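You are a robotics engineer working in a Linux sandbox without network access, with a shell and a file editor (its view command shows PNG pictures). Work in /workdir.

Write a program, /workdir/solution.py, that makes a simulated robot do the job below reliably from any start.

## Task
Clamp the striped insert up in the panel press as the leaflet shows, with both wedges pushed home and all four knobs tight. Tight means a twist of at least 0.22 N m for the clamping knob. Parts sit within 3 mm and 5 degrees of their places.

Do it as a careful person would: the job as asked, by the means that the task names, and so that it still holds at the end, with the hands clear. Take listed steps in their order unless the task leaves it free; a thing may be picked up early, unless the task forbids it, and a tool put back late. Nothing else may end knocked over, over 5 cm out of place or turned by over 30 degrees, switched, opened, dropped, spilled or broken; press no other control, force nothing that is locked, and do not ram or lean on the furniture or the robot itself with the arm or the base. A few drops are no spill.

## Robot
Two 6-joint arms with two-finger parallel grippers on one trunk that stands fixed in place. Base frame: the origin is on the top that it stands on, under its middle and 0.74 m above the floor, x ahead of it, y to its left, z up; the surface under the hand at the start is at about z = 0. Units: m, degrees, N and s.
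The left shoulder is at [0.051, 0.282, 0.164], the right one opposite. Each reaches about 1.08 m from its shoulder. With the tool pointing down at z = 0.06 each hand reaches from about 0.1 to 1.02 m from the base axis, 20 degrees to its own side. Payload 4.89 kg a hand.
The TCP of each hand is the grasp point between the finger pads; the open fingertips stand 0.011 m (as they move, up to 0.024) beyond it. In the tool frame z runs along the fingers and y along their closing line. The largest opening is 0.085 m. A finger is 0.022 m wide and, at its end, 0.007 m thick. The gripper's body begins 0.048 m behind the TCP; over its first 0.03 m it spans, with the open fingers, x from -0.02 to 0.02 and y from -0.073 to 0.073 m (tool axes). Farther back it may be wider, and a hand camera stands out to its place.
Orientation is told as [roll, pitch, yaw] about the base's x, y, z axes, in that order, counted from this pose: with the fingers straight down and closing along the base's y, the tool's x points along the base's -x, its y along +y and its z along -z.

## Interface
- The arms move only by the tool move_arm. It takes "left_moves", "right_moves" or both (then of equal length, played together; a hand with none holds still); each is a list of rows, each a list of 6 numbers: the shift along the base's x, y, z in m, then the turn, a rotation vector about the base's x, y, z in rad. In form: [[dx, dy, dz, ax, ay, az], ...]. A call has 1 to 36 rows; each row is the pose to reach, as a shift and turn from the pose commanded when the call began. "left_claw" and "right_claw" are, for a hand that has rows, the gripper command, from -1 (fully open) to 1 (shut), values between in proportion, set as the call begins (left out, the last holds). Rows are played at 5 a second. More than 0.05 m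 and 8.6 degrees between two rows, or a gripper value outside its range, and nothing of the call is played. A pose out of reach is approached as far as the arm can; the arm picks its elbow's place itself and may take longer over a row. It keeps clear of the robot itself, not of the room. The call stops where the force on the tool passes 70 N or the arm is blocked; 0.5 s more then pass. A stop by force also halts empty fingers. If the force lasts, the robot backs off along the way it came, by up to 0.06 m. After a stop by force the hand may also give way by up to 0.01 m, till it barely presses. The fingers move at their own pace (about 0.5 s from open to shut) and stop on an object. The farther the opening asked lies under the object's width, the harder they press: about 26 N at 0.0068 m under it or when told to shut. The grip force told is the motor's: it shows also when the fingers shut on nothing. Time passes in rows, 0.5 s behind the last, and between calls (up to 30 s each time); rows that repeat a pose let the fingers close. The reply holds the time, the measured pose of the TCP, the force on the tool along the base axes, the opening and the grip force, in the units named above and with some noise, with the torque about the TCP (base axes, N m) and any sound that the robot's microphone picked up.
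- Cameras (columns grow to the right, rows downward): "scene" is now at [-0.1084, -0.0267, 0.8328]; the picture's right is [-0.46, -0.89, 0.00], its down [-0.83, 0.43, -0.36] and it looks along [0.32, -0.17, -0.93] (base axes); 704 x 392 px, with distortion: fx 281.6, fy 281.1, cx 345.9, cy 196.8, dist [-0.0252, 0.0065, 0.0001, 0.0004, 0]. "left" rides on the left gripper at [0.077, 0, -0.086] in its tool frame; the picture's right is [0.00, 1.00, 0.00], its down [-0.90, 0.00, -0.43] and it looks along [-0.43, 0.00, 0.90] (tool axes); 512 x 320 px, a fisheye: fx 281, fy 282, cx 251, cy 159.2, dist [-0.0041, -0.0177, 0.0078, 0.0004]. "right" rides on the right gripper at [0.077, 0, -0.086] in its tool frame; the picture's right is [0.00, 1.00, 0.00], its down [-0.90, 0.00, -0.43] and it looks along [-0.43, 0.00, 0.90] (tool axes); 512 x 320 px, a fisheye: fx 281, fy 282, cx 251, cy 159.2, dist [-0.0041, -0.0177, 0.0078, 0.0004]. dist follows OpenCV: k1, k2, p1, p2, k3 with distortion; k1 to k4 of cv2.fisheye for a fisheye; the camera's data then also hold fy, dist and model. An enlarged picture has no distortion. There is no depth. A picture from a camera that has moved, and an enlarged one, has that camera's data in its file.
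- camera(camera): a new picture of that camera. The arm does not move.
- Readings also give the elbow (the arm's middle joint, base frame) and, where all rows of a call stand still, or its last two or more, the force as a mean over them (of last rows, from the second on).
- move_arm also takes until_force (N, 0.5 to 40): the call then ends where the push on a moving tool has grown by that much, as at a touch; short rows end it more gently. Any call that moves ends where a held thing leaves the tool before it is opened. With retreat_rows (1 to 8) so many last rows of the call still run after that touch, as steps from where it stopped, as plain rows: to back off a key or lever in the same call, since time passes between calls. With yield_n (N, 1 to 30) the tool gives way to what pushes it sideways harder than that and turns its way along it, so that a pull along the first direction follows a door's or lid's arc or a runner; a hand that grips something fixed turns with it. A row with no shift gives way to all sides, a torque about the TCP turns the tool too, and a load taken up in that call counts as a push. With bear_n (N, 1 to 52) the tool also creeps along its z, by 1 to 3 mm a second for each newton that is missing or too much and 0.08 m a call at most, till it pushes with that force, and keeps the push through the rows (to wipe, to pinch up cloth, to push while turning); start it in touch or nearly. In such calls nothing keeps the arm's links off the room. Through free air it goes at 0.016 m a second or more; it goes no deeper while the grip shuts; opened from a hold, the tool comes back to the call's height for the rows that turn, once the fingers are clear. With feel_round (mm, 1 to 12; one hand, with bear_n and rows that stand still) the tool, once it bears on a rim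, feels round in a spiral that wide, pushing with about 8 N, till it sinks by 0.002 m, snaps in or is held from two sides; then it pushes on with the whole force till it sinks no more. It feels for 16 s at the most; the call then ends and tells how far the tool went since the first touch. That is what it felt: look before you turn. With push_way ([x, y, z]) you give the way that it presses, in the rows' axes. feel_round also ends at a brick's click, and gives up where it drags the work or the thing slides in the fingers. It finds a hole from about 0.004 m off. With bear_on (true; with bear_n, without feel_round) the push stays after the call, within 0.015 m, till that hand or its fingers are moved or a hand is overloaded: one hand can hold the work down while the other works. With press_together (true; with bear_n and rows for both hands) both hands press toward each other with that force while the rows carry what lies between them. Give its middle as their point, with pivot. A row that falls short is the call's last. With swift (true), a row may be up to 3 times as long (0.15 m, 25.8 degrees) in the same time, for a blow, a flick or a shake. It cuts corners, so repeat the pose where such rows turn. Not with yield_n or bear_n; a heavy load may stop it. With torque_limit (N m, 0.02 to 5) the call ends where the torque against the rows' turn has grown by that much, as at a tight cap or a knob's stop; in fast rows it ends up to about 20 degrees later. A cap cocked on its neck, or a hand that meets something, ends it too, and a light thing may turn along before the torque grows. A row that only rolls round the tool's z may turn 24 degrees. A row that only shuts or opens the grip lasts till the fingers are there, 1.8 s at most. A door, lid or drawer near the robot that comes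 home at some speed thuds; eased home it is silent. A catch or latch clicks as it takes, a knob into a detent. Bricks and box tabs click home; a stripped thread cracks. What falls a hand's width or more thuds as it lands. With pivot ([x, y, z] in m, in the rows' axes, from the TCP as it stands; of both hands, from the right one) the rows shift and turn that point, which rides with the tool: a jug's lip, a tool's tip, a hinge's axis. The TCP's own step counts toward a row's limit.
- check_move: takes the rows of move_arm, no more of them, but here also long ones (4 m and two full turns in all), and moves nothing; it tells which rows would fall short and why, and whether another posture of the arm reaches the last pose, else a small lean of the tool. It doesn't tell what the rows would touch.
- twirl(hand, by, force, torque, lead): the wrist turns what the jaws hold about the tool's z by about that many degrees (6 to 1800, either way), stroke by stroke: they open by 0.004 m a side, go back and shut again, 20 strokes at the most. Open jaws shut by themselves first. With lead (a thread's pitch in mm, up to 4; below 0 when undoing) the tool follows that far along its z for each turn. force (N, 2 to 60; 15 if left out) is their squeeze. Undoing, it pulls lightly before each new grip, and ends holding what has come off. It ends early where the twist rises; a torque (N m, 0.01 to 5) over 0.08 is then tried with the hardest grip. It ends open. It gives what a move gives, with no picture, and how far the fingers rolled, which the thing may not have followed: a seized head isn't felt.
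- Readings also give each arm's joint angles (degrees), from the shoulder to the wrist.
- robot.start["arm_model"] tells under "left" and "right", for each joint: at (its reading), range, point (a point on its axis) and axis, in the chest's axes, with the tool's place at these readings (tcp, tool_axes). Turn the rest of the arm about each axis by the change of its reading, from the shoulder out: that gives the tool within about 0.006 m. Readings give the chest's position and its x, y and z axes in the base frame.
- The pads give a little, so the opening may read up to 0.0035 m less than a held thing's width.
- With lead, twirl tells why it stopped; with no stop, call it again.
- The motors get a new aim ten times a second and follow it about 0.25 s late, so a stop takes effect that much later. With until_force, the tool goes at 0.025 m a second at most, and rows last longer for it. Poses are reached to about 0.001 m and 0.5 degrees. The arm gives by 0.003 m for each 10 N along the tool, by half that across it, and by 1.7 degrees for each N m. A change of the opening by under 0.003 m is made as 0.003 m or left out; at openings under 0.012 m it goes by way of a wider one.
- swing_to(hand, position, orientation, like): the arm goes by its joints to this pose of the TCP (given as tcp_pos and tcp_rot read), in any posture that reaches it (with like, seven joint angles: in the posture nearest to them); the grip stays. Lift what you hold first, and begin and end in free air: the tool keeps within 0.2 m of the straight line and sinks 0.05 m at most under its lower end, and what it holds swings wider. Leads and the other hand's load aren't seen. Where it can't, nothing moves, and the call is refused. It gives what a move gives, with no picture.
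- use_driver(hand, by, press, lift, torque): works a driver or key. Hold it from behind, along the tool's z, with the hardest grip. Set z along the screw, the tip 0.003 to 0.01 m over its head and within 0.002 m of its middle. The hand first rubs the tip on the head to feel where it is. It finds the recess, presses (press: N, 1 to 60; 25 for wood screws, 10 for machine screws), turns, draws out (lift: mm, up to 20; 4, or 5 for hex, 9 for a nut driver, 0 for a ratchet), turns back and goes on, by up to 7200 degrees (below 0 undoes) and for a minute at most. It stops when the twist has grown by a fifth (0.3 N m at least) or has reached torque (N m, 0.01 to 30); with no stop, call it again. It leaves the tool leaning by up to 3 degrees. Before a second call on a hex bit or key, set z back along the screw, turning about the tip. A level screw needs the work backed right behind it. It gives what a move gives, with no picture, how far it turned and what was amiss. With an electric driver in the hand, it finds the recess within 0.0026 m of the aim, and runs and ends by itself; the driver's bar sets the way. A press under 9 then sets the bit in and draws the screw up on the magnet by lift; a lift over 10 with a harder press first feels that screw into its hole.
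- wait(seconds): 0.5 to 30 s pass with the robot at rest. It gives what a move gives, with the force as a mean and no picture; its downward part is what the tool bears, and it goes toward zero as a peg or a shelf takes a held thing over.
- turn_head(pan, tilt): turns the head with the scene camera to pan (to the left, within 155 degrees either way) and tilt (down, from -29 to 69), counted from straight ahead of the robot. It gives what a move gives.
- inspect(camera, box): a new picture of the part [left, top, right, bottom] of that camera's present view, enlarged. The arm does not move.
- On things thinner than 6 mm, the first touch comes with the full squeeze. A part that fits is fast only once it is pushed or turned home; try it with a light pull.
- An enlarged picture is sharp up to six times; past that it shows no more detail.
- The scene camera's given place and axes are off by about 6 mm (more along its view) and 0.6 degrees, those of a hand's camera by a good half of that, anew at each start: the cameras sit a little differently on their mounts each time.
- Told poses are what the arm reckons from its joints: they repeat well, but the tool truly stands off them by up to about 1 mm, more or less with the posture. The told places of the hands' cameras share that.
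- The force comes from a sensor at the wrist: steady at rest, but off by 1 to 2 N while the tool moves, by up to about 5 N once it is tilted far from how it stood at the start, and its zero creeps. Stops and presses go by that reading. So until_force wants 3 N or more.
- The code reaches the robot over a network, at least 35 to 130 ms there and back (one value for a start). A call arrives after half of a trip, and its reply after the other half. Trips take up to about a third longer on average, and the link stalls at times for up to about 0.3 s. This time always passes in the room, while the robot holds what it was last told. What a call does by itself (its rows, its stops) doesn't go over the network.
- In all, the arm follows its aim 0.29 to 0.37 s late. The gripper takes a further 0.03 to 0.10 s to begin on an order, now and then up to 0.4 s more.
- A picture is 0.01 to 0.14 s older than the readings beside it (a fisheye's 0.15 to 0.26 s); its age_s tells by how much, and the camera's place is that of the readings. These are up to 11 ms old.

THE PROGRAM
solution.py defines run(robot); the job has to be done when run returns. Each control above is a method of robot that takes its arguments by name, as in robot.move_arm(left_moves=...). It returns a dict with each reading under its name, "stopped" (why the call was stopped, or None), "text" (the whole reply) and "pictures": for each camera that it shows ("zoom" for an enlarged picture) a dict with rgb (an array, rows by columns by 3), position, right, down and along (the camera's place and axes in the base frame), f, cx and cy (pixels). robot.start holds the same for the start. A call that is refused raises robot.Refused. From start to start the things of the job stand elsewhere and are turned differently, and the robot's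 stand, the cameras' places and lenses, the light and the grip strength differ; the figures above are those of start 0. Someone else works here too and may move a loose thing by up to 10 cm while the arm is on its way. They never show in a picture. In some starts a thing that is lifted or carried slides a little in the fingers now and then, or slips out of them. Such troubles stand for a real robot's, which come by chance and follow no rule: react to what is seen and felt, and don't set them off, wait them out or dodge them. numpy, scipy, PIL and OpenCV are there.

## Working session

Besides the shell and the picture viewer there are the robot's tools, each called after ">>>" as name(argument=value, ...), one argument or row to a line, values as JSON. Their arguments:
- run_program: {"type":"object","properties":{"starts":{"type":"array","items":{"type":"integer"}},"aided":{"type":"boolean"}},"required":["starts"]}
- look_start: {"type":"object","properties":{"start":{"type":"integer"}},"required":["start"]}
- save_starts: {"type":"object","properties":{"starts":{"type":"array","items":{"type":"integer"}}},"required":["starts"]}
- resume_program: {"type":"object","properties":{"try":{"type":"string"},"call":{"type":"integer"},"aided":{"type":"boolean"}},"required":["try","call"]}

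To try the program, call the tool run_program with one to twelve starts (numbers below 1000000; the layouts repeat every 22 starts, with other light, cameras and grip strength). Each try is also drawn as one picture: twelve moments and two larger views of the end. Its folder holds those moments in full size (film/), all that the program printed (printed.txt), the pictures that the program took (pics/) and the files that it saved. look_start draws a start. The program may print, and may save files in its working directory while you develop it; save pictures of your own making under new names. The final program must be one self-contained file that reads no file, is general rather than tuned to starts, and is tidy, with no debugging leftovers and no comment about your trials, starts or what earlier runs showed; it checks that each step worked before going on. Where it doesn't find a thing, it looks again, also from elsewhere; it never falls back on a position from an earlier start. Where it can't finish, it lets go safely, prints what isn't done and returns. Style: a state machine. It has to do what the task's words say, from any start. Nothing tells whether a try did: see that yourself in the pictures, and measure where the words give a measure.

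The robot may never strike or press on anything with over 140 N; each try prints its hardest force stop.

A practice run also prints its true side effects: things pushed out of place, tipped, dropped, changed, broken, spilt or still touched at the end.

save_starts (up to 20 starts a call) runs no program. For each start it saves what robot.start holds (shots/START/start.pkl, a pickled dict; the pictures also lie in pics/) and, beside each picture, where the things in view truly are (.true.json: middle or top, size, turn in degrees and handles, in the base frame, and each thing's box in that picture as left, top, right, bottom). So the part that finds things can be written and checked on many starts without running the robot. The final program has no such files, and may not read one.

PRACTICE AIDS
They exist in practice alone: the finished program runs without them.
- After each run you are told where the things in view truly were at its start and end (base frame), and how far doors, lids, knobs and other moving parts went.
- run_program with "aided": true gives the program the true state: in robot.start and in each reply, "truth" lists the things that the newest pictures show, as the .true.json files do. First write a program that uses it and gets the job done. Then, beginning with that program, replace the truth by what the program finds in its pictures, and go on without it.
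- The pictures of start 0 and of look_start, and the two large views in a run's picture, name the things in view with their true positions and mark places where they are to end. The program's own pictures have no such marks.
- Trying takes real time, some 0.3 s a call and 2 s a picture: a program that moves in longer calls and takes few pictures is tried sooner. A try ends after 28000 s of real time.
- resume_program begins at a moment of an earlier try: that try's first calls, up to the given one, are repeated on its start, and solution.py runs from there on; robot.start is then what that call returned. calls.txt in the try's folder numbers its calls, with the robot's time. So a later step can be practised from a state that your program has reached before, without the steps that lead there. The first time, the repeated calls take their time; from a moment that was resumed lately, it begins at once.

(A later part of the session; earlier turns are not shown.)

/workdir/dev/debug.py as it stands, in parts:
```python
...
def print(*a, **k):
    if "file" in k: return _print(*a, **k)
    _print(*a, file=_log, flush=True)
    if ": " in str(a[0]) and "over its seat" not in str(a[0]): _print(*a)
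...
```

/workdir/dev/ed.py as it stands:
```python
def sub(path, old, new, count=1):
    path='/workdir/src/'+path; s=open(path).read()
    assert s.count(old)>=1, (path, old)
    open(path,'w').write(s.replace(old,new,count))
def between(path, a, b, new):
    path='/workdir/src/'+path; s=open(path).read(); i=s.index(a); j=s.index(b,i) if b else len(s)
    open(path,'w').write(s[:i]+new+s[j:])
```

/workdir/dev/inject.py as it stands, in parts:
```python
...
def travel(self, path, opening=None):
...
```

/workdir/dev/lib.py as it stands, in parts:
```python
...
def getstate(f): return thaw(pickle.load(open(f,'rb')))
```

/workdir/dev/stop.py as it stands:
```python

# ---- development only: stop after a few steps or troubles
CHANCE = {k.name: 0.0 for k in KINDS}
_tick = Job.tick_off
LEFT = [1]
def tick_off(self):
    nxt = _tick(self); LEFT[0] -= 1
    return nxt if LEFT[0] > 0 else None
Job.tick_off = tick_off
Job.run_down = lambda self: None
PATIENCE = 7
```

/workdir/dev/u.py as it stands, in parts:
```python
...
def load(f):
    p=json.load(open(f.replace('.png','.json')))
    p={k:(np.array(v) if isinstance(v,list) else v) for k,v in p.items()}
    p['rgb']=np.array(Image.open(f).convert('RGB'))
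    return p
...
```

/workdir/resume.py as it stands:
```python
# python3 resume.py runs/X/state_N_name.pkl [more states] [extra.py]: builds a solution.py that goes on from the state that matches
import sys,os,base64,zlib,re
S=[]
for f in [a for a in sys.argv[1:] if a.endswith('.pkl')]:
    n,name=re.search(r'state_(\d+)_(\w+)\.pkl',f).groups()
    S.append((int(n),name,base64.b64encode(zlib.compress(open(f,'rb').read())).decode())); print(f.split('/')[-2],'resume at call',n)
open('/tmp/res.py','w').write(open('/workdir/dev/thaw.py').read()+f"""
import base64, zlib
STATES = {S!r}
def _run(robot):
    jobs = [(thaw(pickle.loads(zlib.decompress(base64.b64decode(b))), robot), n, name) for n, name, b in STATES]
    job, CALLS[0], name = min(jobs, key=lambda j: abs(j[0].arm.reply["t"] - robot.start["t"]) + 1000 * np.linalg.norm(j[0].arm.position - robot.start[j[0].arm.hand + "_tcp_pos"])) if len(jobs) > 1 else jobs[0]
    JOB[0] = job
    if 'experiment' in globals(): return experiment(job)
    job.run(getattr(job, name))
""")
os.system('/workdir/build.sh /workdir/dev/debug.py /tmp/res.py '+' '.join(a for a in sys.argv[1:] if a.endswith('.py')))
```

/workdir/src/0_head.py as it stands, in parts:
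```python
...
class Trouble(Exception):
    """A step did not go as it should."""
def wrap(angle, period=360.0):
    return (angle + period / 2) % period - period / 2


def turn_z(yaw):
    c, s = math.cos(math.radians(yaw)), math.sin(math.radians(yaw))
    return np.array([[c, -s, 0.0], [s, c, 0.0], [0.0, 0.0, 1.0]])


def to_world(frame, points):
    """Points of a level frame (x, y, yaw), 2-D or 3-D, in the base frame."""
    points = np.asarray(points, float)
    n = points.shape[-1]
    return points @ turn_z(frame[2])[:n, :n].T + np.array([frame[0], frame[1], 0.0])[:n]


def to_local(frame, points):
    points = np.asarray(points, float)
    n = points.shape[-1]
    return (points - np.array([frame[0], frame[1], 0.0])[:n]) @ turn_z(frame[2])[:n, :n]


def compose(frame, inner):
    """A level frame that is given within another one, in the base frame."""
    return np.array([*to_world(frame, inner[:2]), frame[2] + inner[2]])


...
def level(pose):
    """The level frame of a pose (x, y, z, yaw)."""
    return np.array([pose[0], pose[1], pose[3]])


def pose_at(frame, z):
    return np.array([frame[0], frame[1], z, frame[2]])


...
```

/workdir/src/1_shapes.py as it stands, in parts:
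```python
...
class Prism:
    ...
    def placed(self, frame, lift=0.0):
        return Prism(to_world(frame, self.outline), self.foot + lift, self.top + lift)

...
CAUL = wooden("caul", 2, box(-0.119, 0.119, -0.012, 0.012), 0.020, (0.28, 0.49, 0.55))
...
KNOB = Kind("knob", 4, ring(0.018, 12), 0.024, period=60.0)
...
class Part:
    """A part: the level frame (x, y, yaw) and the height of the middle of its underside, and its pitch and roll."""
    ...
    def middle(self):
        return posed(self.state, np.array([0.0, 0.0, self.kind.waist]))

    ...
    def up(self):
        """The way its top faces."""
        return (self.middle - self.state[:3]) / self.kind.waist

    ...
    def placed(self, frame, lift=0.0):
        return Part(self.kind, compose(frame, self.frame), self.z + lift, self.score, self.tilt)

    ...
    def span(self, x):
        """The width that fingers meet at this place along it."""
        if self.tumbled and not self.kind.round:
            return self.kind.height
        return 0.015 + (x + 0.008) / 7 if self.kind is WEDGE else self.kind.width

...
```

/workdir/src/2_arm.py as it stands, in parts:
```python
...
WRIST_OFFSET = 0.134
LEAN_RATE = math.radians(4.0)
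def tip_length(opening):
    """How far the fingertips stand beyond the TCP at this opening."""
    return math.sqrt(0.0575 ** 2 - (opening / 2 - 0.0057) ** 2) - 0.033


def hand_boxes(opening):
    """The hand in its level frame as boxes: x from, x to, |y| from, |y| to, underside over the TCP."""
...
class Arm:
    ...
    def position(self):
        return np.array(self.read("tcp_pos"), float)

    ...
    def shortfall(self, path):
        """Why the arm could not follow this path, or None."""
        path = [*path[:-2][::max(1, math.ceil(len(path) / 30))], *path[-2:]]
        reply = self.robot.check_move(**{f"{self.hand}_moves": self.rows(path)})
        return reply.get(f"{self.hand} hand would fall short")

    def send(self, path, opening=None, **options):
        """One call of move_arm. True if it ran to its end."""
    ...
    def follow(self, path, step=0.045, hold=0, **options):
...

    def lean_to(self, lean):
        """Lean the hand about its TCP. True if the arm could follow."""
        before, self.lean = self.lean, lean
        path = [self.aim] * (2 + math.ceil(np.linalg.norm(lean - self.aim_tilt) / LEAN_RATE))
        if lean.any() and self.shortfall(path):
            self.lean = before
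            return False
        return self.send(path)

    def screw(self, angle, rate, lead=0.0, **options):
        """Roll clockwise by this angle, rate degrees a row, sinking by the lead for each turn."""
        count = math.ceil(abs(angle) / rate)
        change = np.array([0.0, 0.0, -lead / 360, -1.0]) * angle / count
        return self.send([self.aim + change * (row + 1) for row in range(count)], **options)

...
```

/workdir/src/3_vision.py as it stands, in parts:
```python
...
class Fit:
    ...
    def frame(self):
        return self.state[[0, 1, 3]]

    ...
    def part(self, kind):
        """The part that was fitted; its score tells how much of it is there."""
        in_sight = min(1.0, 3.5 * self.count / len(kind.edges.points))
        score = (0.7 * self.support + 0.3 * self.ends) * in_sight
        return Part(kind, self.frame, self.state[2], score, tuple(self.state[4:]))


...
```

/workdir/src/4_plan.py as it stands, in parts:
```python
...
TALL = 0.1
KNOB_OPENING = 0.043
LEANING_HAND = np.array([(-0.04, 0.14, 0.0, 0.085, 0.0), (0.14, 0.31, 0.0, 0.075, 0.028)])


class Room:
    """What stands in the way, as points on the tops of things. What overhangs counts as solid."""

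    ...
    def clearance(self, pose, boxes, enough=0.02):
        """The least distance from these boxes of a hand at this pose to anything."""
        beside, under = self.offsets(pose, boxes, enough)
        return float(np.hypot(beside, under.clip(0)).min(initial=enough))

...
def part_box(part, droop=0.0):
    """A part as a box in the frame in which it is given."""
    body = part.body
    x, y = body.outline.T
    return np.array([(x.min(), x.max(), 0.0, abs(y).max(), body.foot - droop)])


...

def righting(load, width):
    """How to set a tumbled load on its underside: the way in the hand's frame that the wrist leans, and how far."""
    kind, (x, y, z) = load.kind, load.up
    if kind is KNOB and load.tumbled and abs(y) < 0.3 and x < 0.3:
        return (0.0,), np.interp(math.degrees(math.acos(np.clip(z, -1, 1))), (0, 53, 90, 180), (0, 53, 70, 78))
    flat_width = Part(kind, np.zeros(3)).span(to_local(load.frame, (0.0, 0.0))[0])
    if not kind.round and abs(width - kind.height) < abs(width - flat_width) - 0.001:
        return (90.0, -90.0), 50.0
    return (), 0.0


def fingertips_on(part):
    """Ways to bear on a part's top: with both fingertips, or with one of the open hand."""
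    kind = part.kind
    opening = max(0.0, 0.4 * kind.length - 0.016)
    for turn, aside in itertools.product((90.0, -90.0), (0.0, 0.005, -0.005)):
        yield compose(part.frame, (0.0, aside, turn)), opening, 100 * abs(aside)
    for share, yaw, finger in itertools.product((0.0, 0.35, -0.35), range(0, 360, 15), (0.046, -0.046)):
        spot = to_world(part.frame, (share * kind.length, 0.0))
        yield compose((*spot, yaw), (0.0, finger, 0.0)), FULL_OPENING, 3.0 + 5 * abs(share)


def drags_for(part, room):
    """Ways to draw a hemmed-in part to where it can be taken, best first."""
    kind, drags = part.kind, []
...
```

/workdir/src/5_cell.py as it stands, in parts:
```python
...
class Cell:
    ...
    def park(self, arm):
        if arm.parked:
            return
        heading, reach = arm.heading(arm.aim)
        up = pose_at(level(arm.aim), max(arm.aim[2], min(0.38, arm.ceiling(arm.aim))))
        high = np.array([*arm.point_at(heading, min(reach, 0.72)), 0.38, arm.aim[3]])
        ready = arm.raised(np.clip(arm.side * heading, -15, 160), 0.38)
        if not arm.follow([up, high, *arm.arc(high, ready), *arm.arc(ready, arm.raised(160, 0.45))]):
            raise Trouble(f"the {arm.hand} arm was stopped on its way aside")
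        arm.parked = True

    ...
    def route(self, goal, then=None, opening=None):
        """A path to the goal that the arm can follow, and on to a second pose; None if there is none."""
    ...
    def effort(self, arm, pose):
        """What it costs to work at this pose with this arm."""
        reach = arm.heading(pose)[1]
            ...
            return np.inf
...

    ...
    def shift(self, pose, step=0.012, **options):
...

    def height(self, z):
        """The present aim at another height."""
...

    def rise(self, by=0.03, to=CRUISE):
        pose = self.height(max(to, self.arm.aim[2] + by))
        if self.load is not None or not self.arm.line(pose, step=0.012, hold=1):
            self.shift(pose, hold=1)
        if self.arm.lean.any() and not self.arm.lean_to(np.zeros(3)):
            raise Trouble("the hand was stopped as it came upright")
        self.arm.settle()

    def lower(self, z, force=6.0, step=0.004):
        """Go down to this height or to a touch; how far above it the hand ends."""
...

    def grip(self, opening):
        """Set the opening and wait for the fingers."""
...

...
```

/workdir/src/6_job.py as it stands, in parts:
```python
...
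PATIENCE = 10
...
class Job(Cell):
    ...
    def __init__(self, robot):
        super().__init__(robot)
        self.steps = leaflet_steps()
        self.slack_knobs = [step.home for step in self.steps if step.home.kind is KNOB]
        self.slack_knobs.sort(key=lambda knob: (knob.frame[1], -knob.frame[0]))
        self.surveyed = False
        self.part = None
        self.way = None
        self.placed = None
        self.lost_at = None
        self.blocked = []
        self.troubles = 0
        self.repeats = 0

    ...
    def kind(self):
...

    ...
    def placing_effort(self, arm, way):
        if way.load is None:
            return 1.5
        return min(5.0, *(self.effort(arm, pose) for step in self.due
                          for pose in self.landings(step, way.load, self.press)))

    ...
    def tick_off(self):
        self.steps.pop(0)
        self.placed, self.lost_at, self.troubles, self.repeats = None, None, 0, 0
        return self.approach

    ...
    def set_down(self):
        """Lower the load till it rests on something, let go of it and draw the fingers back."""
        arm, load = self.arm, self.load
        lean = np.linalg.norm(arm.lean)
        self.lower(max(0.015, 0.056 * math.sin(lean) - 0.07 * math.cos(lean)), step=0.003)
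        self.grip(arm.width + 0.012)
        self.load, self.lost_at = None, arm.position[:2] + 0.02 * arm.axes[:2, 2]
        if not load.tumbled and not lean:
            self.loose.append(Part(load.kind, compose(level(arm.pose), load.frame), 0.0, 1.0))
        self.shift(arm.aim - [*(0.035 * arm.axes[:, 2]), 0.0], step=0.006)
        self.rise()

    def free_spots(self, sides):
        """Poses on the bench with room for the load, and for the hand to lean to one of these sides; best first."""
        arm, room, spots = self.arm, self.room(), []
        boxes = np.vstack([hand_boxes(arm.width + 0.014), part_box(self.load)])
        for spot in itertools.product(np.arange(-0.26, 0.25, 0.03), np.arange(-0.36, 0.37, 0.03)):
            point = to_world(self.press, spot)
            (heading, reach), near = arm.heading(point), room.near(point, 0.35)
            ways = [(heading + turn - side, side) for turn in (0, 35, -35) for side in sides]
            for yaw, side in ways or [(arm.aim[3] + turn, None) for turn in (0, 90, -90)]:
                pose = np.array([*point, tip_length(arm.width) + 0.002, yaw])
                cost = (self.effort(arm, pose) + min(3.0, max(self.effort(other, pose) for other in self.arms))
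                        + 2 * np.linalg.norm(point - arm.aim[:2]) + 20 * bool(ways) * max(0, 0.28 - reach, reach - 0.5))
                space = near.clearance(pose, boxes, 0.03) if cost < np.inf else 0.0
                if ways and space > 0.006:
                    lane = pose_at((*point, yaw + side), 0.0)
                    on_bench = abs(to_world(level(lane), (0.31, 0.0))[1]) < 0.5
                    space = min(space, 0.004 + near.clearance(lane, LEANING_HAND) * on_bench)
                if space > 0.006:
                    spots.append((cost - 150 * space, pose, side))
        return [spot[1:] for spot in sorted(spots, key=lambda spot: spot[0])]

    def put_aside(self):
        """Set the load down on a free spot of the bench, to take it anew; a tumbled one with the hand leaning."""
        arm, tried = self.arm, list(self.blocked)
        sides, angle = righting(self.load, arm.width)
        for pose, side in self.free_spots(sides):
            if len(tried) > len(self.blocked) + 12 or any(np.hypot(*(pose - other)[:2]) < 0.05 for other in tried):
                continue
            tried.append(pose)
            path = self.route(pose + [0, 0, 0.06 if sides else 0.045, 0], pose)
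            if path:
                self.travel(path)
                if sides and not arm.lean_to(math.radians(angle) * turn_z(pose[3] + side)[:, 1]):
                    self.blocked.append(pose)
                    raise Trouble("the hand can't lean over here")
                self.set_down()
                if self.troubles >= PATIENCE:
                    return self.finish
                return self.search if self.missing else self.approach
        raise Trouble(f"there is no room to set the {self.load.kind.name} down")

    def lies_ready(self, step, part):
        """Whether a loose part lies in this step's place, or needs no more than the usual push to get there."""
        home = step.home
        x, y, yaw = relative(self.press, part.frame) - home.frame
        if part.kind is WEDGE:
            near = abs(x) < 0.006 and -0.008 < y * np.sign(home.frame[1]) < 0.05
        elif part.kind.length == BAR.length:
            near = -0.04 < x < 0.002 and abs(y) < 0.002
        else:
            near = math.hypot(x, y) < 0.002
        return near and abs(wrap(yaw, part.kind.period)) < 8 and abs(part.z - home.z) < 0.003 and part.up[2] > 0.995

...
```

```bash
cd /workdir && PYTHONPATH=dev python3 - <<'EOF'
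from ed import *
sub('4_plan.py', '''LEANING_HAND = np.array([(-0.04, 0.14, 0.0, 0.085, 0.0), (0.14, 0.31, 0.0, 0.075, 0.028)])
''', '')
sub('4_plan.py', '''def fingertips_on(''', '''def lowest_leaning(lean):
    """How low the TCP may go when the hand leans by this many rad, with its body still off the bench."""
    return max(0.015, 0.056 * math.sin(lean) - 0.07 * math.cos(lean))


def space_to_lean(arm, frame, lean, room):
    """The clearance of a hand that leans along this frame's x with its fingers on the bench; 0 if the arm can't."""
    wrist = to_world(frame, (0.27 * math.sin(lean), 0.0))
    heading, reach = arm.heading(wrist)
    if abs(wrap(frame[2] - heading)) > 80 or not 0.3 < reach < 0.72 or abs(wrist[1]) > 0.44:
        return 0.0
    z = max(0.028, lowest_leaning(lean))
    marks = np.array([-0.04, 0.09, 0.14, 0.2, 0.34])
    boxes = [(near, far, 0.0, 0.075, max(0.0, z + (near * math.cos(lean) - 0.052) / math.sin(lean)))
             for near, far in zip(marks, marks[1:])]
    forearm = (0.1, 0.34, 0.0, 0.18, z + 0.27 * math.cos(lean) - 0.065)
    return room.clearance(pose_at(frame, 0.0), np.array([*boxes, forearm]))


def fingertips_on(''')
sub('4_plan.py', '''        return (0.0,), np.interp(math.degrees(math.acos(np.clip(z, -1, 1))), (0, 53, 90, 180), (0, 53, 70, 78))''',
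'''        return (0.0,), np.interp(math.acos(np.clip(z, -1, 1)), *np.radians([(0, 53, 90, 180), (0, 53, 70, 78)]))''')
sub('4_plan.py', 'return (90.0, -90.0), 50.0', 'return (90.0, -90.0), math.radians(50)')
sub('4_plan.py', '''the way in the hand's frame that the wrist leans, and how far."""''', '''the ways in the hand's frame to lean it, and by how many rad."""''')
sub('6_job.py', '''        lean = np.linalg.norm(arm.lean)
        self.lower(max(0.015, 0.056 * math.sin(lean) - 0.07 * math.cos(lean)), step=0.003)
''', '''        self.lower(lowest_leaning(np.linalg.norm(arm.lean)), step=0.003)
''')
sub('6_job.py', 'if not load.tumbled and not lean:', 'if not load.tumbled and not arm.lean.any():')
between('6_job.py', '    def free_spots(self', '    def lies_ready', '''    def free_spots(self, sides, lean):
        """Poses on the bench with room for the load and for this lean to one of these sides, each with its side."""
        arm, room, spots = self.arm, self.room(), []
        boxes = np.vstack([hand_boxes(arm.width + 0.014), part_box(self.load)])
        for spot in itertools.product(np.arange(-0.26, 0.25, 0.03), np.arange(-0.36, 0.37, 0.03)):
            point = to_world(self.press, spot)
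            near = room.near(point, 0.4 if sides else 0.25)
            for turn, side in itertools.product(range(0, 360, 30 if sides else 90), sides or (None,)):
                pose = np.array([*point, tip_length(arm.width) + 0.002, arm.aim[3] + turn])
                cost = (self.effort(arm, pose) + min(3.0, max(self.effort(other, pose) for other in self.arms))
                        + 2 * np.linalg.norm(point - arm.aim[:2]) + abs(wrap(turn)) / 200)
                space = 0.03 * (cost < np.inf)
                if sides and space:
                    space = 1.5 * space_to_lean(arm, level(pose) + [0, 0, side], lean, near)
                if space > 0.006 and near.clearance(pose, boxes) > 0.006:
                    spots.append((cost - 150 * near.clearance(pose, boxes, space), pose, side))
        return [spot[1:] for spot in sorted(spots, key=lambda spot: spot[0])]

    def put_aside(self):
        """Set the load down on a free spot of the bench, to take it anew; a tumbled one with the hand leaning."""
        arm, tried = self.arm, []
        sides, lean = righting(self.load, arm.width)
        for pose, side in self.free_spots(sides, lean) or self.free_spots((), 0.0):
            if len(tried) > 12 or any(np.linalg.norm(pose[:2] - other[:2]) < 0.05 for other in tried):
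                continue
            tried.append(pose)
            path = self.route(pose + [0, 0, 0.06 if sides else 0.045, 0], pose)
            if path:
                self.travel(path)
            if path and (side is None or arm.lean_to(lean * turn_z(pose[3] + side)[:, 1])):
                self.set_down()
                if self.troubles >= PATIENCE:
                    return self.finish
                return self.search if self.missing else self.approach
        raise Trouble(f"there is no room to set the {self.load.kind.name} down")

''')
between('2_arm.py', '    def lean_to(self', '    def screw(self', '''    def lean_to(self, lean):
        """Lean the hand about its TCP. False, with nothing moved, if the arm could not follow."""
        before, self.lean = self.lean, lean
        path = [self.aim] * (2 + math.ceil(np.linalg.norm(lean - self.aim_tilt) / LEAN_RATE))
        if lean.any() and self.shortfall(path):
            self.lean = before
            return False
        if not self.send(path):
            raise Trouble(f"the hand was stopped as it leaned: {self.reply['stopped']}")
        return True

''')
sub('5_cell.py', '''        if self.arm.lean.any() and not self.arm.lean_to(np.zeros(3)):
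            raise Trouble("the hand was stopped as it came upright")
''', '''        if self.arm.lean.any():
            self.arm.lean_to(np.zeros(3))
''')
EOF
cat > /tmp/t.py <<'EOF'
import sys; sys.path.insert(0,'/workdir/dev')
from lib import *
job=getstate('/workdir/runs/022_start18/state_741_put_aside.pkl')
s,l=righting(job.load,job.arm.width); t=time.process_time()
S=job.free_spots(s,l); print(s,l,len(S),time.process_time()-t)
for p,side in S[:8]: print(p,side,job.arm.heading(p))
for l in (53,70,78):
    job.load=Part(KNOB,np.zeros(3),-.03); S=job.free_spots((0.,),math.radians(l)); print(l,len(S),S[:2])
t=time.process_time();print(len(job.free_spots((),0)),time.process_time()-t)
EOF
python3 /tmp/t.py;  python3 resume.py runs/018_start13/state_733_search.pkl runs/018_start15/state_740_search.pkl runs/018_start18/state_724_search.pkl runs/018_start19/state_363_search.pkl runs/018_start11/state_359_search.pkl runs/018_start16/state_237_put_aside.pkl dev/inject.py dev/stop.py >/dev/null
```

```text
(90.0, -90.0) 0.8726646259971648 0 2.1232939359999996
53 1 [(array([   0.0438,   -0.2087,    0.0263, -170.9667]), 0.0)]
70 1 [(array([   0.0438,   -0.2087,    0.0263, -170.9667]), 0.0)]
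78 1 [(array([   0.0438,   -0.2087,    0.0263, -170.9667]), 0.0)]
487 0.9463897240000003
```

```bash
cd /workdir && sed -i 's/not 0.3 < reach < 0.72 or abs(wrist\[1\]) > 0.44/not 0.25 < reach < 0.85 or abs(wrist[1]) > 0.46/' src/4_plan.py && cat >> /tmp/t.py <<'EOF'
job.arm=job.arms[1]; job.arm.reply=job.arms[0].reply; job.arm.aim=job.arms[0].aim
for l in (53,70,78):
    job.load=Part(KNOB,np.zeros(3),-.03); S=job.free_spots((0.,),math.radians(l)); print('right',l,len(S),S[:2])
im=np.zeros((500,600,3),np.uint8)
P=job.room().points
for x,y,z in P[np.argsort(P[:,2])]:
    u,v=int(300-y*500),int(400-x*500)
    if 0<=u<600 and 0<=v<500: im[v,u]=(255,255,255) if z>.1 else (0,255,0)
Image.fromarray(im).save('/tmp/m.png')
EOF
python3 /tmp/t.py
```

```text
(90.0, -90.0) 0.8726646259971648 8 3.249344897
[0.4039 0.2412 0.0263 9.0333] 90.0 (-7.251148317861663, 0.3638418737434282)
[  0.3139   0.2413   0.0263 -20.9667] 90.0 (-9.592819487388198, 0.28026815878968664)
[   0.4039    0.2412    0.0263 -170.9667] -90.0 (-7.251148317861663, 0.3638418737434282)
[0.4339 0.2412 0.0263 9.0333] 90.0 (-6.700045071275497, 0.3923320853244752)
[   0.4339    0.2412    0.0263 -170.9667] -90.0 (-6.700045071275497, 0.3923320853244752)
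[  0.2839   0.2413   0.0263 -20.9667] 90.0 (-10.727757514100603, 0.25339038013594445)
[  0.1938  -0.3287   0.0263 -80.9667] 90.0 (-69.71634326816526, 0.7487845698229688)
[  0.2238  -0.3887   0.0263 -80.9667] 90.0 (-69.20135264785101, 0.8142940276144124)
53 5 [(array([ 0.4039,  0.2412,  0.0263, 99.0333]), 0.0), (array([ 0.3139,  0.2413,  0.0263, 69.0333]), 0.0)]
70 1 [(array([   0.0438,   -0.2087,    0.0263, -170.9667]), 0.0)]
78 1 [(array([   0.0438,   -0.2087,    0.0263, -170.9667]), 0.0)]
487 0.9653002519999987
right 53 4 [(array([ 0.3438, -0.3887,  0.0261, 99.0333]), 0.0), (array([ 0.3138, -0.3887,  0.0261, 99.0333]), 0.0)]
right 70 1 [(array([   0.0438,   -0.2087,    0.0261, -170.9667]), 0.0)]
right 78 1 [(array([   0.0438,   -0.2087,    0.0261, -170.9667]), 0.0)]
```

View /tmp/m.png

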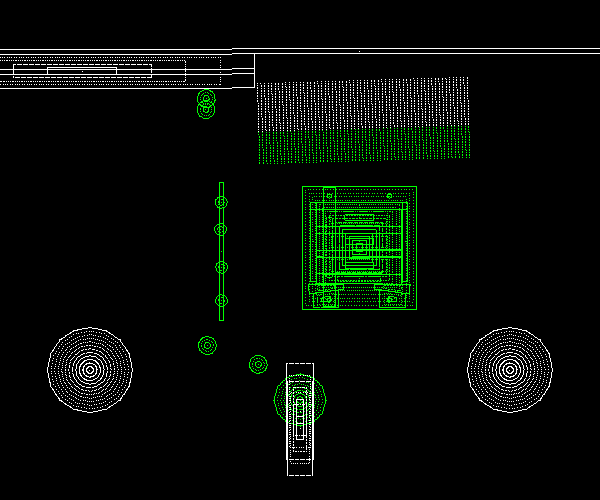

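```bash
cd /workdir && PYTHONPATH=dev python3 - <<'EOF'
from ed import *
between('4_plan.py', 'def righting(', 'def fingertips_on(', '''def righting(load, width):
    """The ways, as yaws in the hand's frame, in which a lean of the hand turns a tumbled load towards its underside."""
    kind, (x, y, _) = load.kind, load.up
    if kind.round:
        return (0.0,) if load.tumbled and abs(y) < 0.3 and x < 0.3 else ()
    flat_width = Part(kind, np.zeros(3)).span(to_local(load.frame, (0.0, 0.0))[0])
    return (90.0, -90.0) if abs(width - kind.height) < abs(width - flat_width) - 0.001 else ()


def space_to_lean(arm, frame, room):
    """The clearance of a hand that leans along this frame's x with its fingers on the bench; 0 if the arm can't.

    The wrist has to stay out of the back of the neighbours' benches, where their leaflets stand.
    """
    wrist = to_world(frame, (0.27 * math.sin(LEAN), 0.0))
    heading, reach = arm.heading(wrist)
    forearm = compose((*wrist, heading), (0.0, arm.side * WRIST_OFFSET / 2, 0.0))
    within = abs(forearm[1]) < (0.44 if forearm[0] < 0.38 else 0.42) + 0.1 * (forearm[0] < 0.38)
    if abs(wrap(frame[2] - heading)) > 80 or not 0.25 < reach < 0.82 or not within:
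        return 0.0
    return min(room.clearance(pose_at(frame, 0.0), LEANING_HAND), room.clearance(pose_at(forearm, 0.0), LEANING_WRIST))


'''.replace("(0.44 if forearm[0] < 0.38 else 0.42) + 0.1 * (forearm[0] < 0.38)", "(0.54 if forearm[0] < 0.38 else 0.43)"))
sub('4_plan.py', 'KNOB_OPENING = 0.043\n', '''KNOB_OPENING = 0.043
LEAN, LEAN_BACK = math.radians(50), math.radians(-35)
LEANING_HAND = np.array([(-0.03, 0.09, 0.0, 0.072, 0.0), (0.09, 0.16, 0.0, 0.07, 0.036), (0.16, 0.28, 0.0, 0.07, 0.09),
                         (-0.14, -0.03, 0.0, 0.045, 0.018)])
LEANING_WRIST = np.array([(-0.16, 0.06, 0.0, 0.13, 0.135)])
''')
sub('6_job.py', 'self.lower(lowest_leaning(np.linalg.norm(arm.lean)), step=0.003)', 'self.lower(0.015, step=0.003)')
between('6_job.py', '    def free_spots(self', '    def lies_ready', '''    def free_spots(self, sides):
        """Poses on the bench with room for the load and for a lean to one of these sides, each with its side."""
        arm, room, spots = self.arm, self.room(), []
        boxes = np.vstack([hand_boxes(arm.width + 0.014), part_box(self.load)])
        for spot in itertools.product(np.arange(-0.26, 0.25, 0.03), np.arange(-0.39, 0.4, 0.03)):
            point = to_world(self.press, spot)
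            near = room.near(point, 0.4 if sides else 0.25)
            for turn, side in itertools.product(range(0, 360, 30 if sides else 90), sides or (None,)):
                pose = np.array([*point, tip_length(arm.width) + 0.002, arm.aim[3] + turn])
                cost = (self.effort(arm, pose) + min(3.0, max(self.effort(other, pose) for other in self.arms))
                        + 2 * np.linalg.norm(point - arm.aim[:2]) + abs(wrap(turn)) / 200)
                space = 0.03 * (cost < np.inf and abs(point[1]) < 0.46)
                if sides and space:
                    space = 1.5 * space_to_lean(arm, level(pose) + [0, 0, side], near)
                if space > 0.006 and near.clearance(pose, boxes) > 0.006:
                    spots.append((cost - 150 * near.clearance(pose, boxes, space), pose, side))
        return [spot[1:] for spot in sorted(spots, key=lambda spot: spot[0])]

    def put_aside(self):
        """Set the load down on a free spot of the bench, to take it anew; a tumbled one with the hand leaning."""
        arm, tried = self.arm, list(self.blocked)
        for pose, side in self.free_spots(righting(self.load, arm.width)) + self.free_spots(()):
            if sum(np.linalg.norm(pose[:2] - other[:2]) < 0.05 for other in tried) or len(tried) > 30:
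                continue
            tried.append(pose)
            path = self.route(pose + [0, 0, 0.045 if side is None else 0.06, 0], pose)
            if path:
                self.travel(path)
                if side is not None:
                    self.blocked.append(pose)
                    self.lean_over(turn_z(pose[3] + side)[:, 1])
                self.set_down()
                if self.troubles >= PATIENCE:
                    return self.finish
                return self.search if self.missing else self.approach
        raise Trouble(f"there is no room to set the {self.load.kind.name} down")

    def lean_over(self, axis):
        """Turn the load about this axis. A knob that has far to go is first taken anew with the hand leaning back."""
        arm, above = self.arm, self.arm.aim
        if self.load.kind is KNOB and self.load.up[2] < 0.34:
            self.lower(0.015, step=0.003)
            self.grip(KNOB_OPENING)
            head = self.load.placed(level(arm.pose), arm.position[2]).middle.clip([-1.0, -1.0, 0.012])
            pose = np.r_[head + Rotation.from_rotvec(LEAN_BACK * axis).apply([0.0, 0.0, 0.017]), above[3]]
            self.shift(pose + [0, 0, 0.01, 0])
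            arm.lean_to(LEAN_BACK * axis)
            self.lower(pose[2], step=0.003)
            self.grip(0.0)
            self.shift(above)
        arm.lean_to(LEAN * axis)

''')
between('2_arm.py', '    def lean_to(self', '    def screw(self', '''    def lean_to(self, lean):
        """Lean the hand about its TCP."""
        self.lean = lean
        path = [self.aim] * (2 + math.ceil(np.linalg.norm(lean - self.aim_tilt) / LEAN_RATE))
        if not self.send(path) or np.linalg.norm(self.tilt - lean) > 0.05:
            raise Trouble(f"the hand can't lean like this: {self.reply['stopped']}")

''')
sub('5_cell.py', '''        pose = self.height(max(to, self.arm.aim[2] + by))
''', '''        pose = self.height(max(to, self.arm.aim[2] + by))
''')
EOF
cat > /tmp/t.py <<'EOF'
import sys; sys.path.insert(0,'/workdir/dev')
from lib import *
for f in ['022_start18/state_741_put_aside.pkl','018_start13/state_733_search.pkl','018_start15/state_740_search.pkl']+[glob.glob(f'/workdir/runs/018_start{k}/state_*_start_thread.pkl')[0][14:] for k in (2,14)]+[glob.glob(f'/workdir/runs/{k}/state_*_carry.pkl')[0][14:] for k in ('018_start4','018_start16')]:
    job=getstate('/workdir/runs/'+f); a=job.arm
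    for arm in job.arms:
        job.arm=arm; arm.reply=dict(a.reply); arm.aim=a.aim; arm.reply[arm.hand+'_width']=.03
        job.load=Part(KNOB,np.zeros(3),-.03); S=job.free_spots((0.,))
        job.load=Part(CAUL,np.array([.04,0,0]),-.03); C=job.free_spots((90.,-90))
        print(f[:12],arm.hand,len(S),S[0][0] if S else '',len(C),C[0] if C else '')
EOF
python3 /tmp/t.py
```

```text
022_start18/ left 10 [0.3139 0.2713 0.0257 9.0333] 11 (array([ 0.3139,  0.2713,  0.0257, 99.0333]), -90)
022_start18/ right 12 [ 0.3438 -0.4487  0.0257 69.0333] 16 (array([  0.3438,  -0.4487,   0.0257, -20.9667]), 90.0)
018_start13/ left 41 [  0.3137   0.2707   0.0257 372.    ] 50 (array([  0.3137,   0.2707,   0.0257, 102.    ]), -90)
018_start13/ right 26 [  0.044    0.1502   0.0257 372.    ] 27 (array([  0.2237,   0.2706,   0.0257, 102.    ]), -90)
018_start15/ left 41 [  0.3149   0.2698   0.0257 356.3   ] 41 (array([  0.3149,   0.2698,   0.0257, 446.3   ]), -90)
018_start15/ right 47 [  0.0744   0.1205   0.0257 506.3   ] 52 (array([  0.0445,   0.1506,   0.0257, 446.3   ]), -90)
018_start2/s left 45 [  0.315    0.2702   0.0257 358.1   ] 37 (array([  0.315 ,   0.2702,   0.0257, 448.1   ]), -90)
018_start2/s right 51 [  0.0448   0.1507   0.0257 358.1   ] 48 (array([  0.0448,   0.1507,   0.0257, 298.1   ]), 90.0)
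018_start14/ left 22 [  0.0437   0.17     0.0257 319.8   ] 18 (array([  0.0738,   0.14  ,   0.0257, 289.8   ]), 90.0)
018_start14/ right 57 [  0.0438   0.14     0.0257 379.8   ] 71 (array([  0.3448,  -0.3694,   0.0257, 349.8   ]), 90.0)
018_start4/s left 0  0 
018_start4/s right 8 [ 0.335  -0.4001  0.0257 89.821 ] 9 (array([ 0.335 , -0.4001,  0.0257, -0.179 ]), 90.0)
018_start16/ left 5 [ -0.0058  -0.1894   0.0257 -22.7874] 4 (array([ -0.0058,  -0.1894,   0.0257, 247.2126]), 90.0)
018_start16/ right 7 [ 0.294  -0.3698  0.0257 97.2126] 2 (array([  0.294 ,  -0.3398,   0.0257, 187.2126]), -90)
```

```bash
cd /workdir && grep " check " runs/018_start16/log.txt | tail -4 | cut -c1-200; PYTHONPATH=dev python3 - <<'EOF'
from ed import *
between('6_job.py', '    def put_aside(self', '    def lean_over', '''    def put_aside(self):
        """Set the load down on a free spot of the bench, to take it anew; a tumbled one with the hand leaning."""
        tried = list(self.blocked)
        choices = dict.fromkeys((righting(self.load, self.arm.width), ()))
        for pose, side in itertools.chain.from_iterable(map(self.free_spots, choices)):
            if len(tried) > 30 or any(np.linalg.norm(pose[:2] - other[:2]) < 0.05 for other in tried):
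                continue
            tried.append(pose)
            path = self.route(pose + [0, 0, 0.045 if side is None else 0.06, 0], pose)
            if path:
                self.travel(path)
                if side is not None:
                    self.blocked.append(pose)
                    self.lean_over(turn_z(pose[3] + side)[:, 1])
                    self.blocked.pop()
                self.set_down()
                if self.troubles >= PATIENCE:
                    return self.finish
                return self.search if self.missing else self.approach
        raise Trouble(f"there is no room to set the {self.load.kind.name} down")

''')
sub('6_job.py', '''                space = 0.03 * (cost < np.inf and abs(point[1]) < 0.46)
''', '''                space = 0.03 * (cost < np.inf and abs(point[1]) < 0.46 and max(point[0], arm.side * point[1]) > 0.12)
''')
sub('6_job.py', '''        self.placed, self.lost_at, self.troubles, self.repeats = None, None, 0, 0
''', '''        self.placed, self.lost_at, self.blocked, self.troubles, self.repeats = None, None, [], 0, 0
''')
EOF
python3 resume.py runs/018_start13/state_733_search.pkl runs/018_start15/state_740_search.pkl runs/018_start18/state_724_search.pkl runs/018_start19/state_363_search.pkl runs/018_start11/state_359_search.pkl runs/018_start16/state_237_put_aside.pkl dev/inject.py dev/stop.py >/dev/null
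```

```text
   # 439 check ["row 22 (row 22: the arm would meet the robot's body; short by 0.024 m and 0.0 degrees; a
   # 440 check ["row 28 (row 28: the arm would meet the robot's body; short by 0.025 m and 0.0 degrees; n
   # 441 check ["row 29 (row 29: the arm would meet the robot's body; short by 0.025 m and 0.0 degrees; n
   # 442 check ["row 29 (row 29: the arm would meet the robot's body; short by 0.025 m and 0.0 degrees; n
```

>>> resume_program(
  try="018_start13",
  call=733,
  aided=true,
)

```text
start 13: the program ran to its end; ended at 1248 s after 40 calls; force stops 0; side effects: none; picture: runs/023_start13/film.png
truly, at the start (base frame, m): maple stave middle [0.201, -0.389, 0.007], turned -87.0 degrees; walnut strip middle [0.133, -0.258, 0.007], turned 105.0 degrees; padauk stave middle [0.285, -0.383, 0.007], turned -102.0 degrees; walnut strip middle [0.348, -0.344, 0.007], turned -88.0 degrees; maple stave middle [0.415, -0.407, 0.007], turned -92.0 degrees; pressure bar middle [0.525, -0.447, 0.006], turned 85.0 degrees; wedge middle [0.503, 0.281, 0.006], turned -143.0 degrees; caul middle [0.322, 0.041, 0.01], turned -98.0 degrees; wedge middle [0.362, 0.248, 0.006], turned 94.0 degrees; caul middle [0.31, 0.102, 0.01], turned -91.0 degrees; thick washer middle [0.219, 0.157, 0.013], turned -94.0 degrees; thick washer middle [0.27, 0.158, 0.013], turned -90.0 degrees; thick washer middle [0.32, 0.161, 0.013], turned -90.0 degrees; thick washer middle [0.39, 0.158, 0.013], turned -90.0 degrees; clamping knob middle [0.114, 0.024, 0.012], turned -36.0 degrees; clamping knob middle [0.392, 0.351, 0.012], turned -40.0 degrees
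truly, at the end (base frame, m): maple stave middle [0.269, -0.12, 0.031], turned -90.0 degrees; walnut strip middle [0.293, -0.12, 0.031], turned 90.0 degrees; padauk stave middle [0.317, -0.12, 0.031], turned -90.0 degrees; walnut strip middle [0.341, -0.12, 0.031], turned -90.0 degrees; maple stave middle [0.365, -0.12, 0.031], turned -90.0 degrees; pressure bar middle [0.242, -0.12, 0.03], turned 90.0 degrees; wedge middle [0.224, -0.186, 0.03], turned -94.0 degrees; caul middle [0.303, -0.18, 0.048], turned 90.0 degrees; wedge middle [0.224, -0.053, 0.03], turned 94.0 degrees; caul middle [0.304, -0.06, 0.048], turned -90.0 degrees; thick washer middle [0.199, -0.18, 0.06], turned -93.0 degrees; thick washer middle [0.408, -0.059, 0.06], turned -91.0 degrees; thick washer middle [0.2, -0.06, 0.06], turned -15.0 degrees; thick washer middle [0.408, -0.18, 0.06], turned -103.0 degrees; clamping knob middle [0.039, 0.275, 0.012], turned 45.0 degrees; clamping knob middle [0.114, 0.024, 0.012], turned -36.0 degrees
put_aside: the hand can't lean like this: None
recover: the hand was stopped: None
recover: the hand was stopped: None
recover: the hand was stopped: None
recover: the hand was stopped: None
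Not done: not in place: 4 x knob; knobs not tight: 4
```

```bash
cd /workdir && grep -v "fit fit_stray" runs/023_start13/log.txt | cut -c1-230 | head -60; sed -n '750,760p' runs/023_start13/calls.txt | cut -c1-300
```

```text
== search knob call 733 t 1160 cpu 0
   # 735 l 12 [ 0.2021 -0.0588  0.22   45.    ] 0.085  err [-0.1 -0.1 -0.1] [0.0, 0.1] F [-0.7  0.7 -0.2] w 0.0852 
   # 736 inspect {'camera': 'left', 'box': [127, 0, 374, 212]}
   # 738 l 5 [ 0.1385 -0.0517  0.22   45.    ]   err [ 0.1  0.2 -0.5] [0.0, 0.1] F [-0.4  1.5 -0.3] w 0.0852 
   # 739 inspect {'camera': 'left', 'box': [94, 18, 328, 236]}
   # 741 l 6 [ 0.2092 -0.1224  0.22   45.    ]   err [ 0.3 -0.1 -0.5] [0.0, 0.1] F [-0.3  1.3 -1. ] w 0.0852 
   # 742 inspect {'camera': 'left', 'box': [174, 18, 407, 236]}
   scan knob [ 0.2021 -0.0588] found [(array([ 0.1139,  0.0248,  0.    , 23.9413,  0.    ,  0.    ]), np.float64(0.97)), (array([   0.2724,   -0.1033,    0.0617,  -30.7192,   -1.1704, -179.2399]), np.float64(0.93))]
   truth [([0.114, 0.024, 0.012], -36.0, 0, [0.0, 0.024])]
== approach knob call 742 t 1167 cpu 25
   # 744 l 19 [  0.2729  -0.1033   0.1474 -72.715 ] 0.05  err [-0.1  0.2 -0.3] [0.0, 0.0] F [-0.7  1.1 -0.7] w 0.0504 
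   # 745 inspect {'camera': 'left', 'box': [170, 78, 331, 223]}
== close_in knob call 745 t 1196 cpu 25
   # 747 l 8 [  0.2721  -0.1038   0.0929 -76.573 ] 0.05  err [ 0.3  0.2 -0.6] [0.0, 0.0] F [-0.9  0.6  0.4] w 0.0504 
== pick knob call 747 t 1199 cpu 26
   # 748 l 8 [  0.2721  -0.1038   0.0629 -76.573 ]  {'until_force': 6.0} err [ 0.3  0.1 -0.7] [0.0, 0.0] F [0.2 0.8 0.6] w 0.0504 
   # 749 l 1 [  0.2721  -0.1038   0.0629 -76.573 ] 0.0  err [ 0.3  0.1 -0.6] [0.0, 0.0] F [0.  0.8 0.9] w 0.0348 
   # 750 l 4 [  0.2721  -0.1038   0.0829 -76.573 ]   err [ 0.1  0.4 -0.2] [0.0, 0.0] F [-1.1  0.7 -0.4] w 0.0348 
== put_aside knob call 750 t 1204 cpu 26
   # 752 l 36 [0.3117 0.2528 0.0693 4.7904]   err [ 0.2  0.1 -0.8] [0.3, 0.1] F [ 0.   0.7 -0.3] w 0.0348 
   # 753 l 4 [ 0.3137  0.2707  0.0853 13.427 ]   err [ 0.1  0.2 -0.6] [0.0, 0.0] F [-0.6  0.5  0.3] w 0.0348 
   # 754 l 24 [ 0.3137  0.2707  0.015  13.427 ]  {'until_force': 6.0} err [ 0.4 -0.   9.6] [0.0, 0.1] F [-0.1  0.1 -0.3] w 0.0348 stopped in row 23 (left hand): the force on the tool changed by as much as was asked; the commanded 
   # 755 l 1 [ 0.3141  0.2707  0.0246 13.4   ] 0.043  err [ 0.1  0.  -0.1] [0.0, 0.0] F [-0.6  0.2 -0.1] w 0.0436 
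   # 756 l 2 [ 0.3047  0.2684  0.0359 13.427 ]   err [ 0.3  0.4 -0.2] [0.0, 0.0] F [ 0.3  0.8 -0.3] w 0.0436 
   # 757 l 11 [ 0.3047  0.2684  0.0359 13.427 ]   err [-0.2  0.2 -0.4] [0.2, -12.0] F [-0.9  0.3 -0.2] w 0.0436 
put_aside: the hand can't lean like this: None
== recover knob call 757 t 1224 cpu 28
   # 759 l 8 [ 0.3046  0.2685  0.115  13.421 ]   err [  0.    0.  -79.5] [0.2, -12.0] F [-0.9  0.3 -0.1] w 0.0436 
   # 760 l 8 [ 0.3046  0.2685  0.115  13.421 ]   err [  0.    0.  -79.5] [0.2, -12.0] F [-0.8  0.6 -0.3] w 0.0436 
recover: the hand was stopped: None
== recover knob call 760 t 1227 cpu 28
   # 762 l 8 [ 0.3046  0.2685  0.115  13.421 ]   err [  0.    0.  -79.5] [0.2, -12.0] F [-1.   0.2 -0.1] w 0.0436 
   # 763 l 8 [ 0.3046  0.2685  0.115  13.421 ]   err [ -0.1   0.  -79.5] [0.2, -12.0] F [-1.   0.7 -0.1] w 0.0436 
recover: the hand was stopped: None
== recover knob call 763 t 1230 cpu 28
   # 765 l 8 [ 0.3045  0.2685  0.115  13.421 ]   err [  0.1   0.  -79.5] [0.2, -12.0] F [-1.1  0.5 -0.1] w 0.0436 
   # 766 l 8 [ 0.3045  0.2685  0.115  13.421 ]   err [  0.    0.  -79.5] [0.2, -12.0] F [-1.1  0.2 -0.4] w 0.0436 
recover: the hand was stopped: None
== recover knob call 766 t 1233 cpu 28
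   # 768 l 8 [ 0.3046  0.2685  0.115  13.421 ]   err [ -0.1   0.  -79.5] [0.2, -12.0] F [-1.2  0.2 -0.4] w 0.0436 
   # 769 l 8 [ 0.3046  0.2685  0.115  13.421 ]   err [ -0.1   0.  -79.5] [0.2, -12.0] F [-1.   0.7  0. ] w 0.0436 
recover: the hand was stopped: None
== give_up knob call 769 t 1236 cpu 28
   # 771 l 1 [ 0.3045  0.2685  0.0355 13.421 ] 0.0506  err [0. 0. 0.] [0.2, -12.0] F [-0.8  0.6  0. ] w 0.0504 
== finish knob call 771 t 1238 cpu 28
   # 772 l 36 [ -0.0278   0.8637   0.38   118.3897]   err [-0.3 -0.   0.4] [-34.8, 11.9] F [-1.2 -1.  -1.6] w 0.0504 
   # 773 l 9 [ -0.3172   0.6998   0.38   160.    ]   err [-0.3 -0.9  1.2] [-22.2, 32.2] F [-2.5 -0.7 -1.5] w 0.0504 
== report knob call 773 t 1248 cpu 28
Not done: not in place: 4 x knob; knobs not tight: 4
750 1204.1 s move_arm
751 1205.9 s check_move
752 1213.8 s move_arm
753 1215.2 s move_arm
754 1220.4 s move_arm
755 1221.9 s move_arm
756 1222.9 s move_arm
757 1224.4 s move_arm
758 1225.4 s wait
759 1226.3 s move_arm
760 1227.2 s move_arm
```

View /workdir/runs/023_start13/film.png

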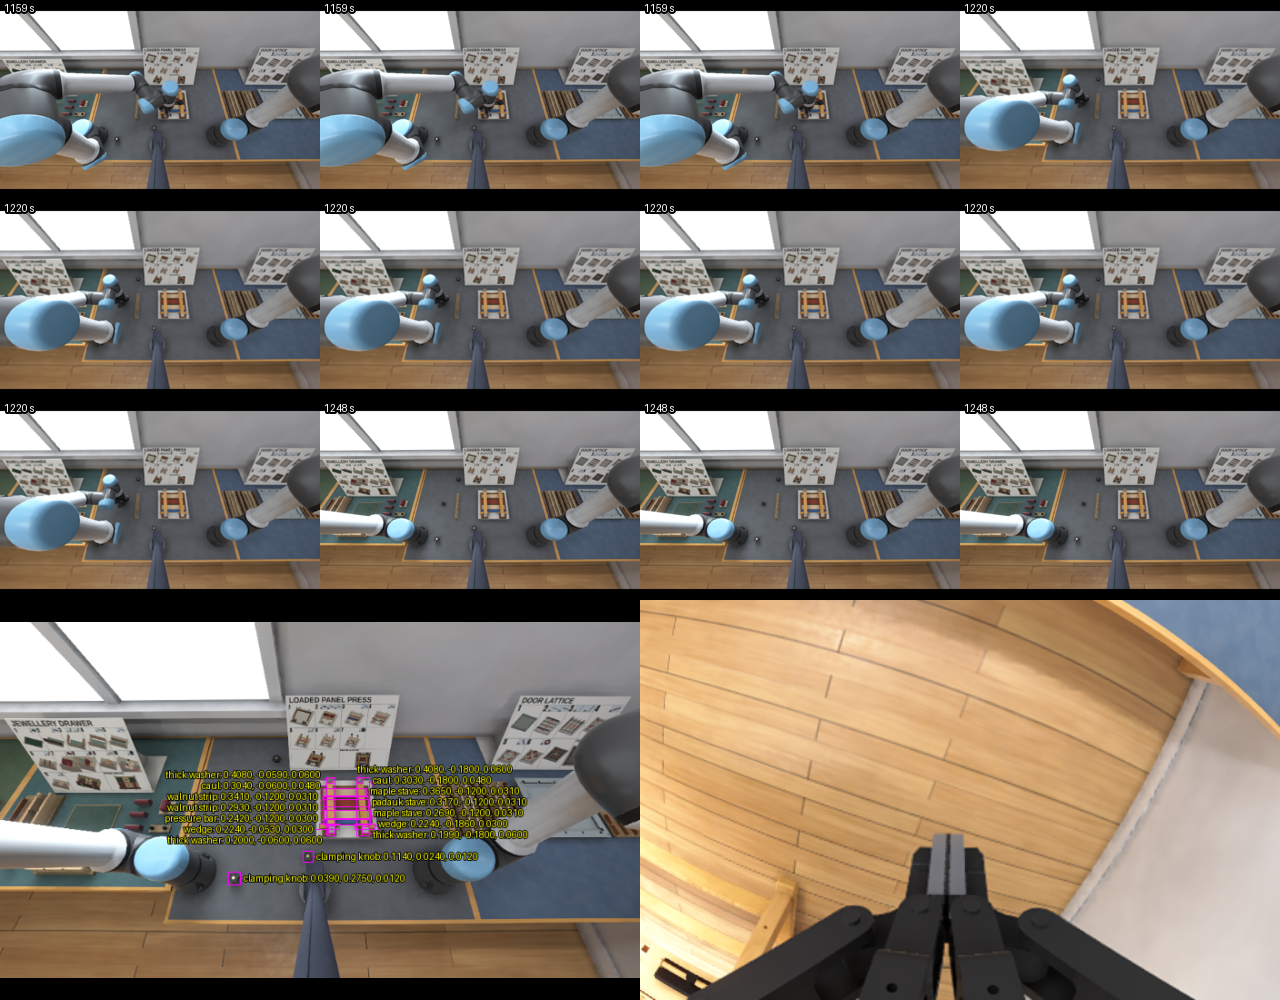

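```bash
cd /workdir && PYTHONPATH=dev python3 - <<'EOF'
from ed import *
between('4_plan.py', '    wrist = to_world(frame, (0.27 * math.sin(LEAN)', '    return min(room.clearance(pose_at(frame', '''    wrist, leaning_back = to_world(frame, [(0.27 * math.sin(lean), 0.0) for lean in (LEAN, LEAN_BACK)])
    heading, reach = arm.heading(wrist)
    forearm = compose((*wrist, heading), (0.0, arm.side * WRIST_OFFSET / 2, 0.0))
    within = abs(forearm[1]) < (0.54 if forearm[0] < 0.38 else 0.43) and arm.heading(leaning_back)[1] > 0.27
    if abs(wrap(frame[2] - heading)) > 90 or not 0.25 < reach < 0.82 or not within:
        return 0.0
''')
sub('2_arm.py', '''            raise Trouble(f"the hand can't lean like this: {self.reply['stopped']}")
''', '''            self.lean = self.tilt
            raise Trouble("the hand can't lean as it should")
''')
sub('5_cell.py', '''        heading, reach = arm.heading(arm.aim)
        up =''', '''        arm.lean = np.zeros(3)
        heading, reach = arm.heading(arm.aim)
        up =''')
EOF
python3 /tmp/t.py
```

```text
022_start18/ left 3 [   0.4639    0.2712    0.0257 -110.9667] 3 (array([  0.4639,   0.2712,   0.0257, 159.0333]), 90.0)
022_start18/ right 10 [ 0.4038 -0.4188  0.0257 99.0333] 17 (array([   0.3438,   -0.4187,    0.0257, -170.9667]), -90)
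018_start13/ left 21 [  0.044    0.1502   0.0257 372.    ] 29 (array([  0.2838,   0.2407,   0.0257, 342.    ]), 90.0)
018_start13/ right 13 [  0.2237   0.2706   0.0257 372.    ] 20 (array([  0.2237,   0.2706,   0.0257, 102.    ]), -90)
018_start15/ left 23 [  0.0445   0.1506   0.0257 356.3   ] 25 (array([  0.4349,   0.2694,   0.0257, 356.3   ]), -90)
018_start15/ right 21 [  0.4028  -0.4205   0.0257 446.3   ] 26 (array([  0.3728,  -0.4204,   0.0257, 176.3   ]), -90)
018_start2/s left 22 [  0.0448   0.1507   0.0257 358.1   ] 25 (array([  0.375 ,   0.2701,   0.0257, 358.1   ]), -90)
018_start2/s right 26 [  0.225    0.2704   0.0257 358.1   ] 31 (array([  0.225 ,   0.2704,   0.0257, 448.1   ]), -90)
018_start14/ left 9 [  0.0438   0.14     0.0257 529.8   ] 9 (array([  0.0738,   0.14  ,   0.0257, 289.8   ]), 90.0)
018_start14/ right 19 [  0.3748  -0.3693   0.0257 439.8   ] 30 (array([  0.3748,  -0.3693,   0.0257, 349.8   ]), 90.0)
018_start4/s left 0  0 
018_start4/s right 3 [ 0.335  -0.4001  0.0257 89.821 ] 4 (array([ 0.335 , -0.4001,  0.0257, -0.179 ]), 90.0)
018_start16/ left 1 [  0.1441  -0.2796   0.0257 -22.7874] 0 
018_start16/ right 2 [ 0.3239 -0.4598  0.0257 97.2126] 2 (array([ 0.3239, -0.4598,  0.0257,  7.2126]), 90.0)
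```

```bash
cd /workdir && PYTHONPATH=dev python3 - <<'EOF'
from ed import *
sub('6_job.py', '''        if way.load is None:
            return 1.5
''', '''        if way.load is None or way.part.tumbled:
            return 1.5 + 10 * (way.part.tumbled and arm is self.cramped)
''')
sub('6_job.py', '''        self.blocked = []
''', '''        self.blocked = []
        self.cramped = None
''')
sub('6_job.py', '''                    self.blocked.pop()
''', '''                    self.blocked.pop()
                elif len(choices) > 1:
                    self.cramped = self.arm
''')
EOF
echo "Job.cramped = None" >> dev/stop.py
python3 resume.py runs/018_start13/state_733_search.pkl runs/018_start15/state_740_search.pkl runs/018_start18/state_724_search.pkl runs/018_start19/state_363_search.pkl runs/018_start11/state_359_search.pkl runs/018_start16/state_237_put_aside.pkl dev/inject.py dev/stop.py >/dev/null
```

```text
(no output)
```

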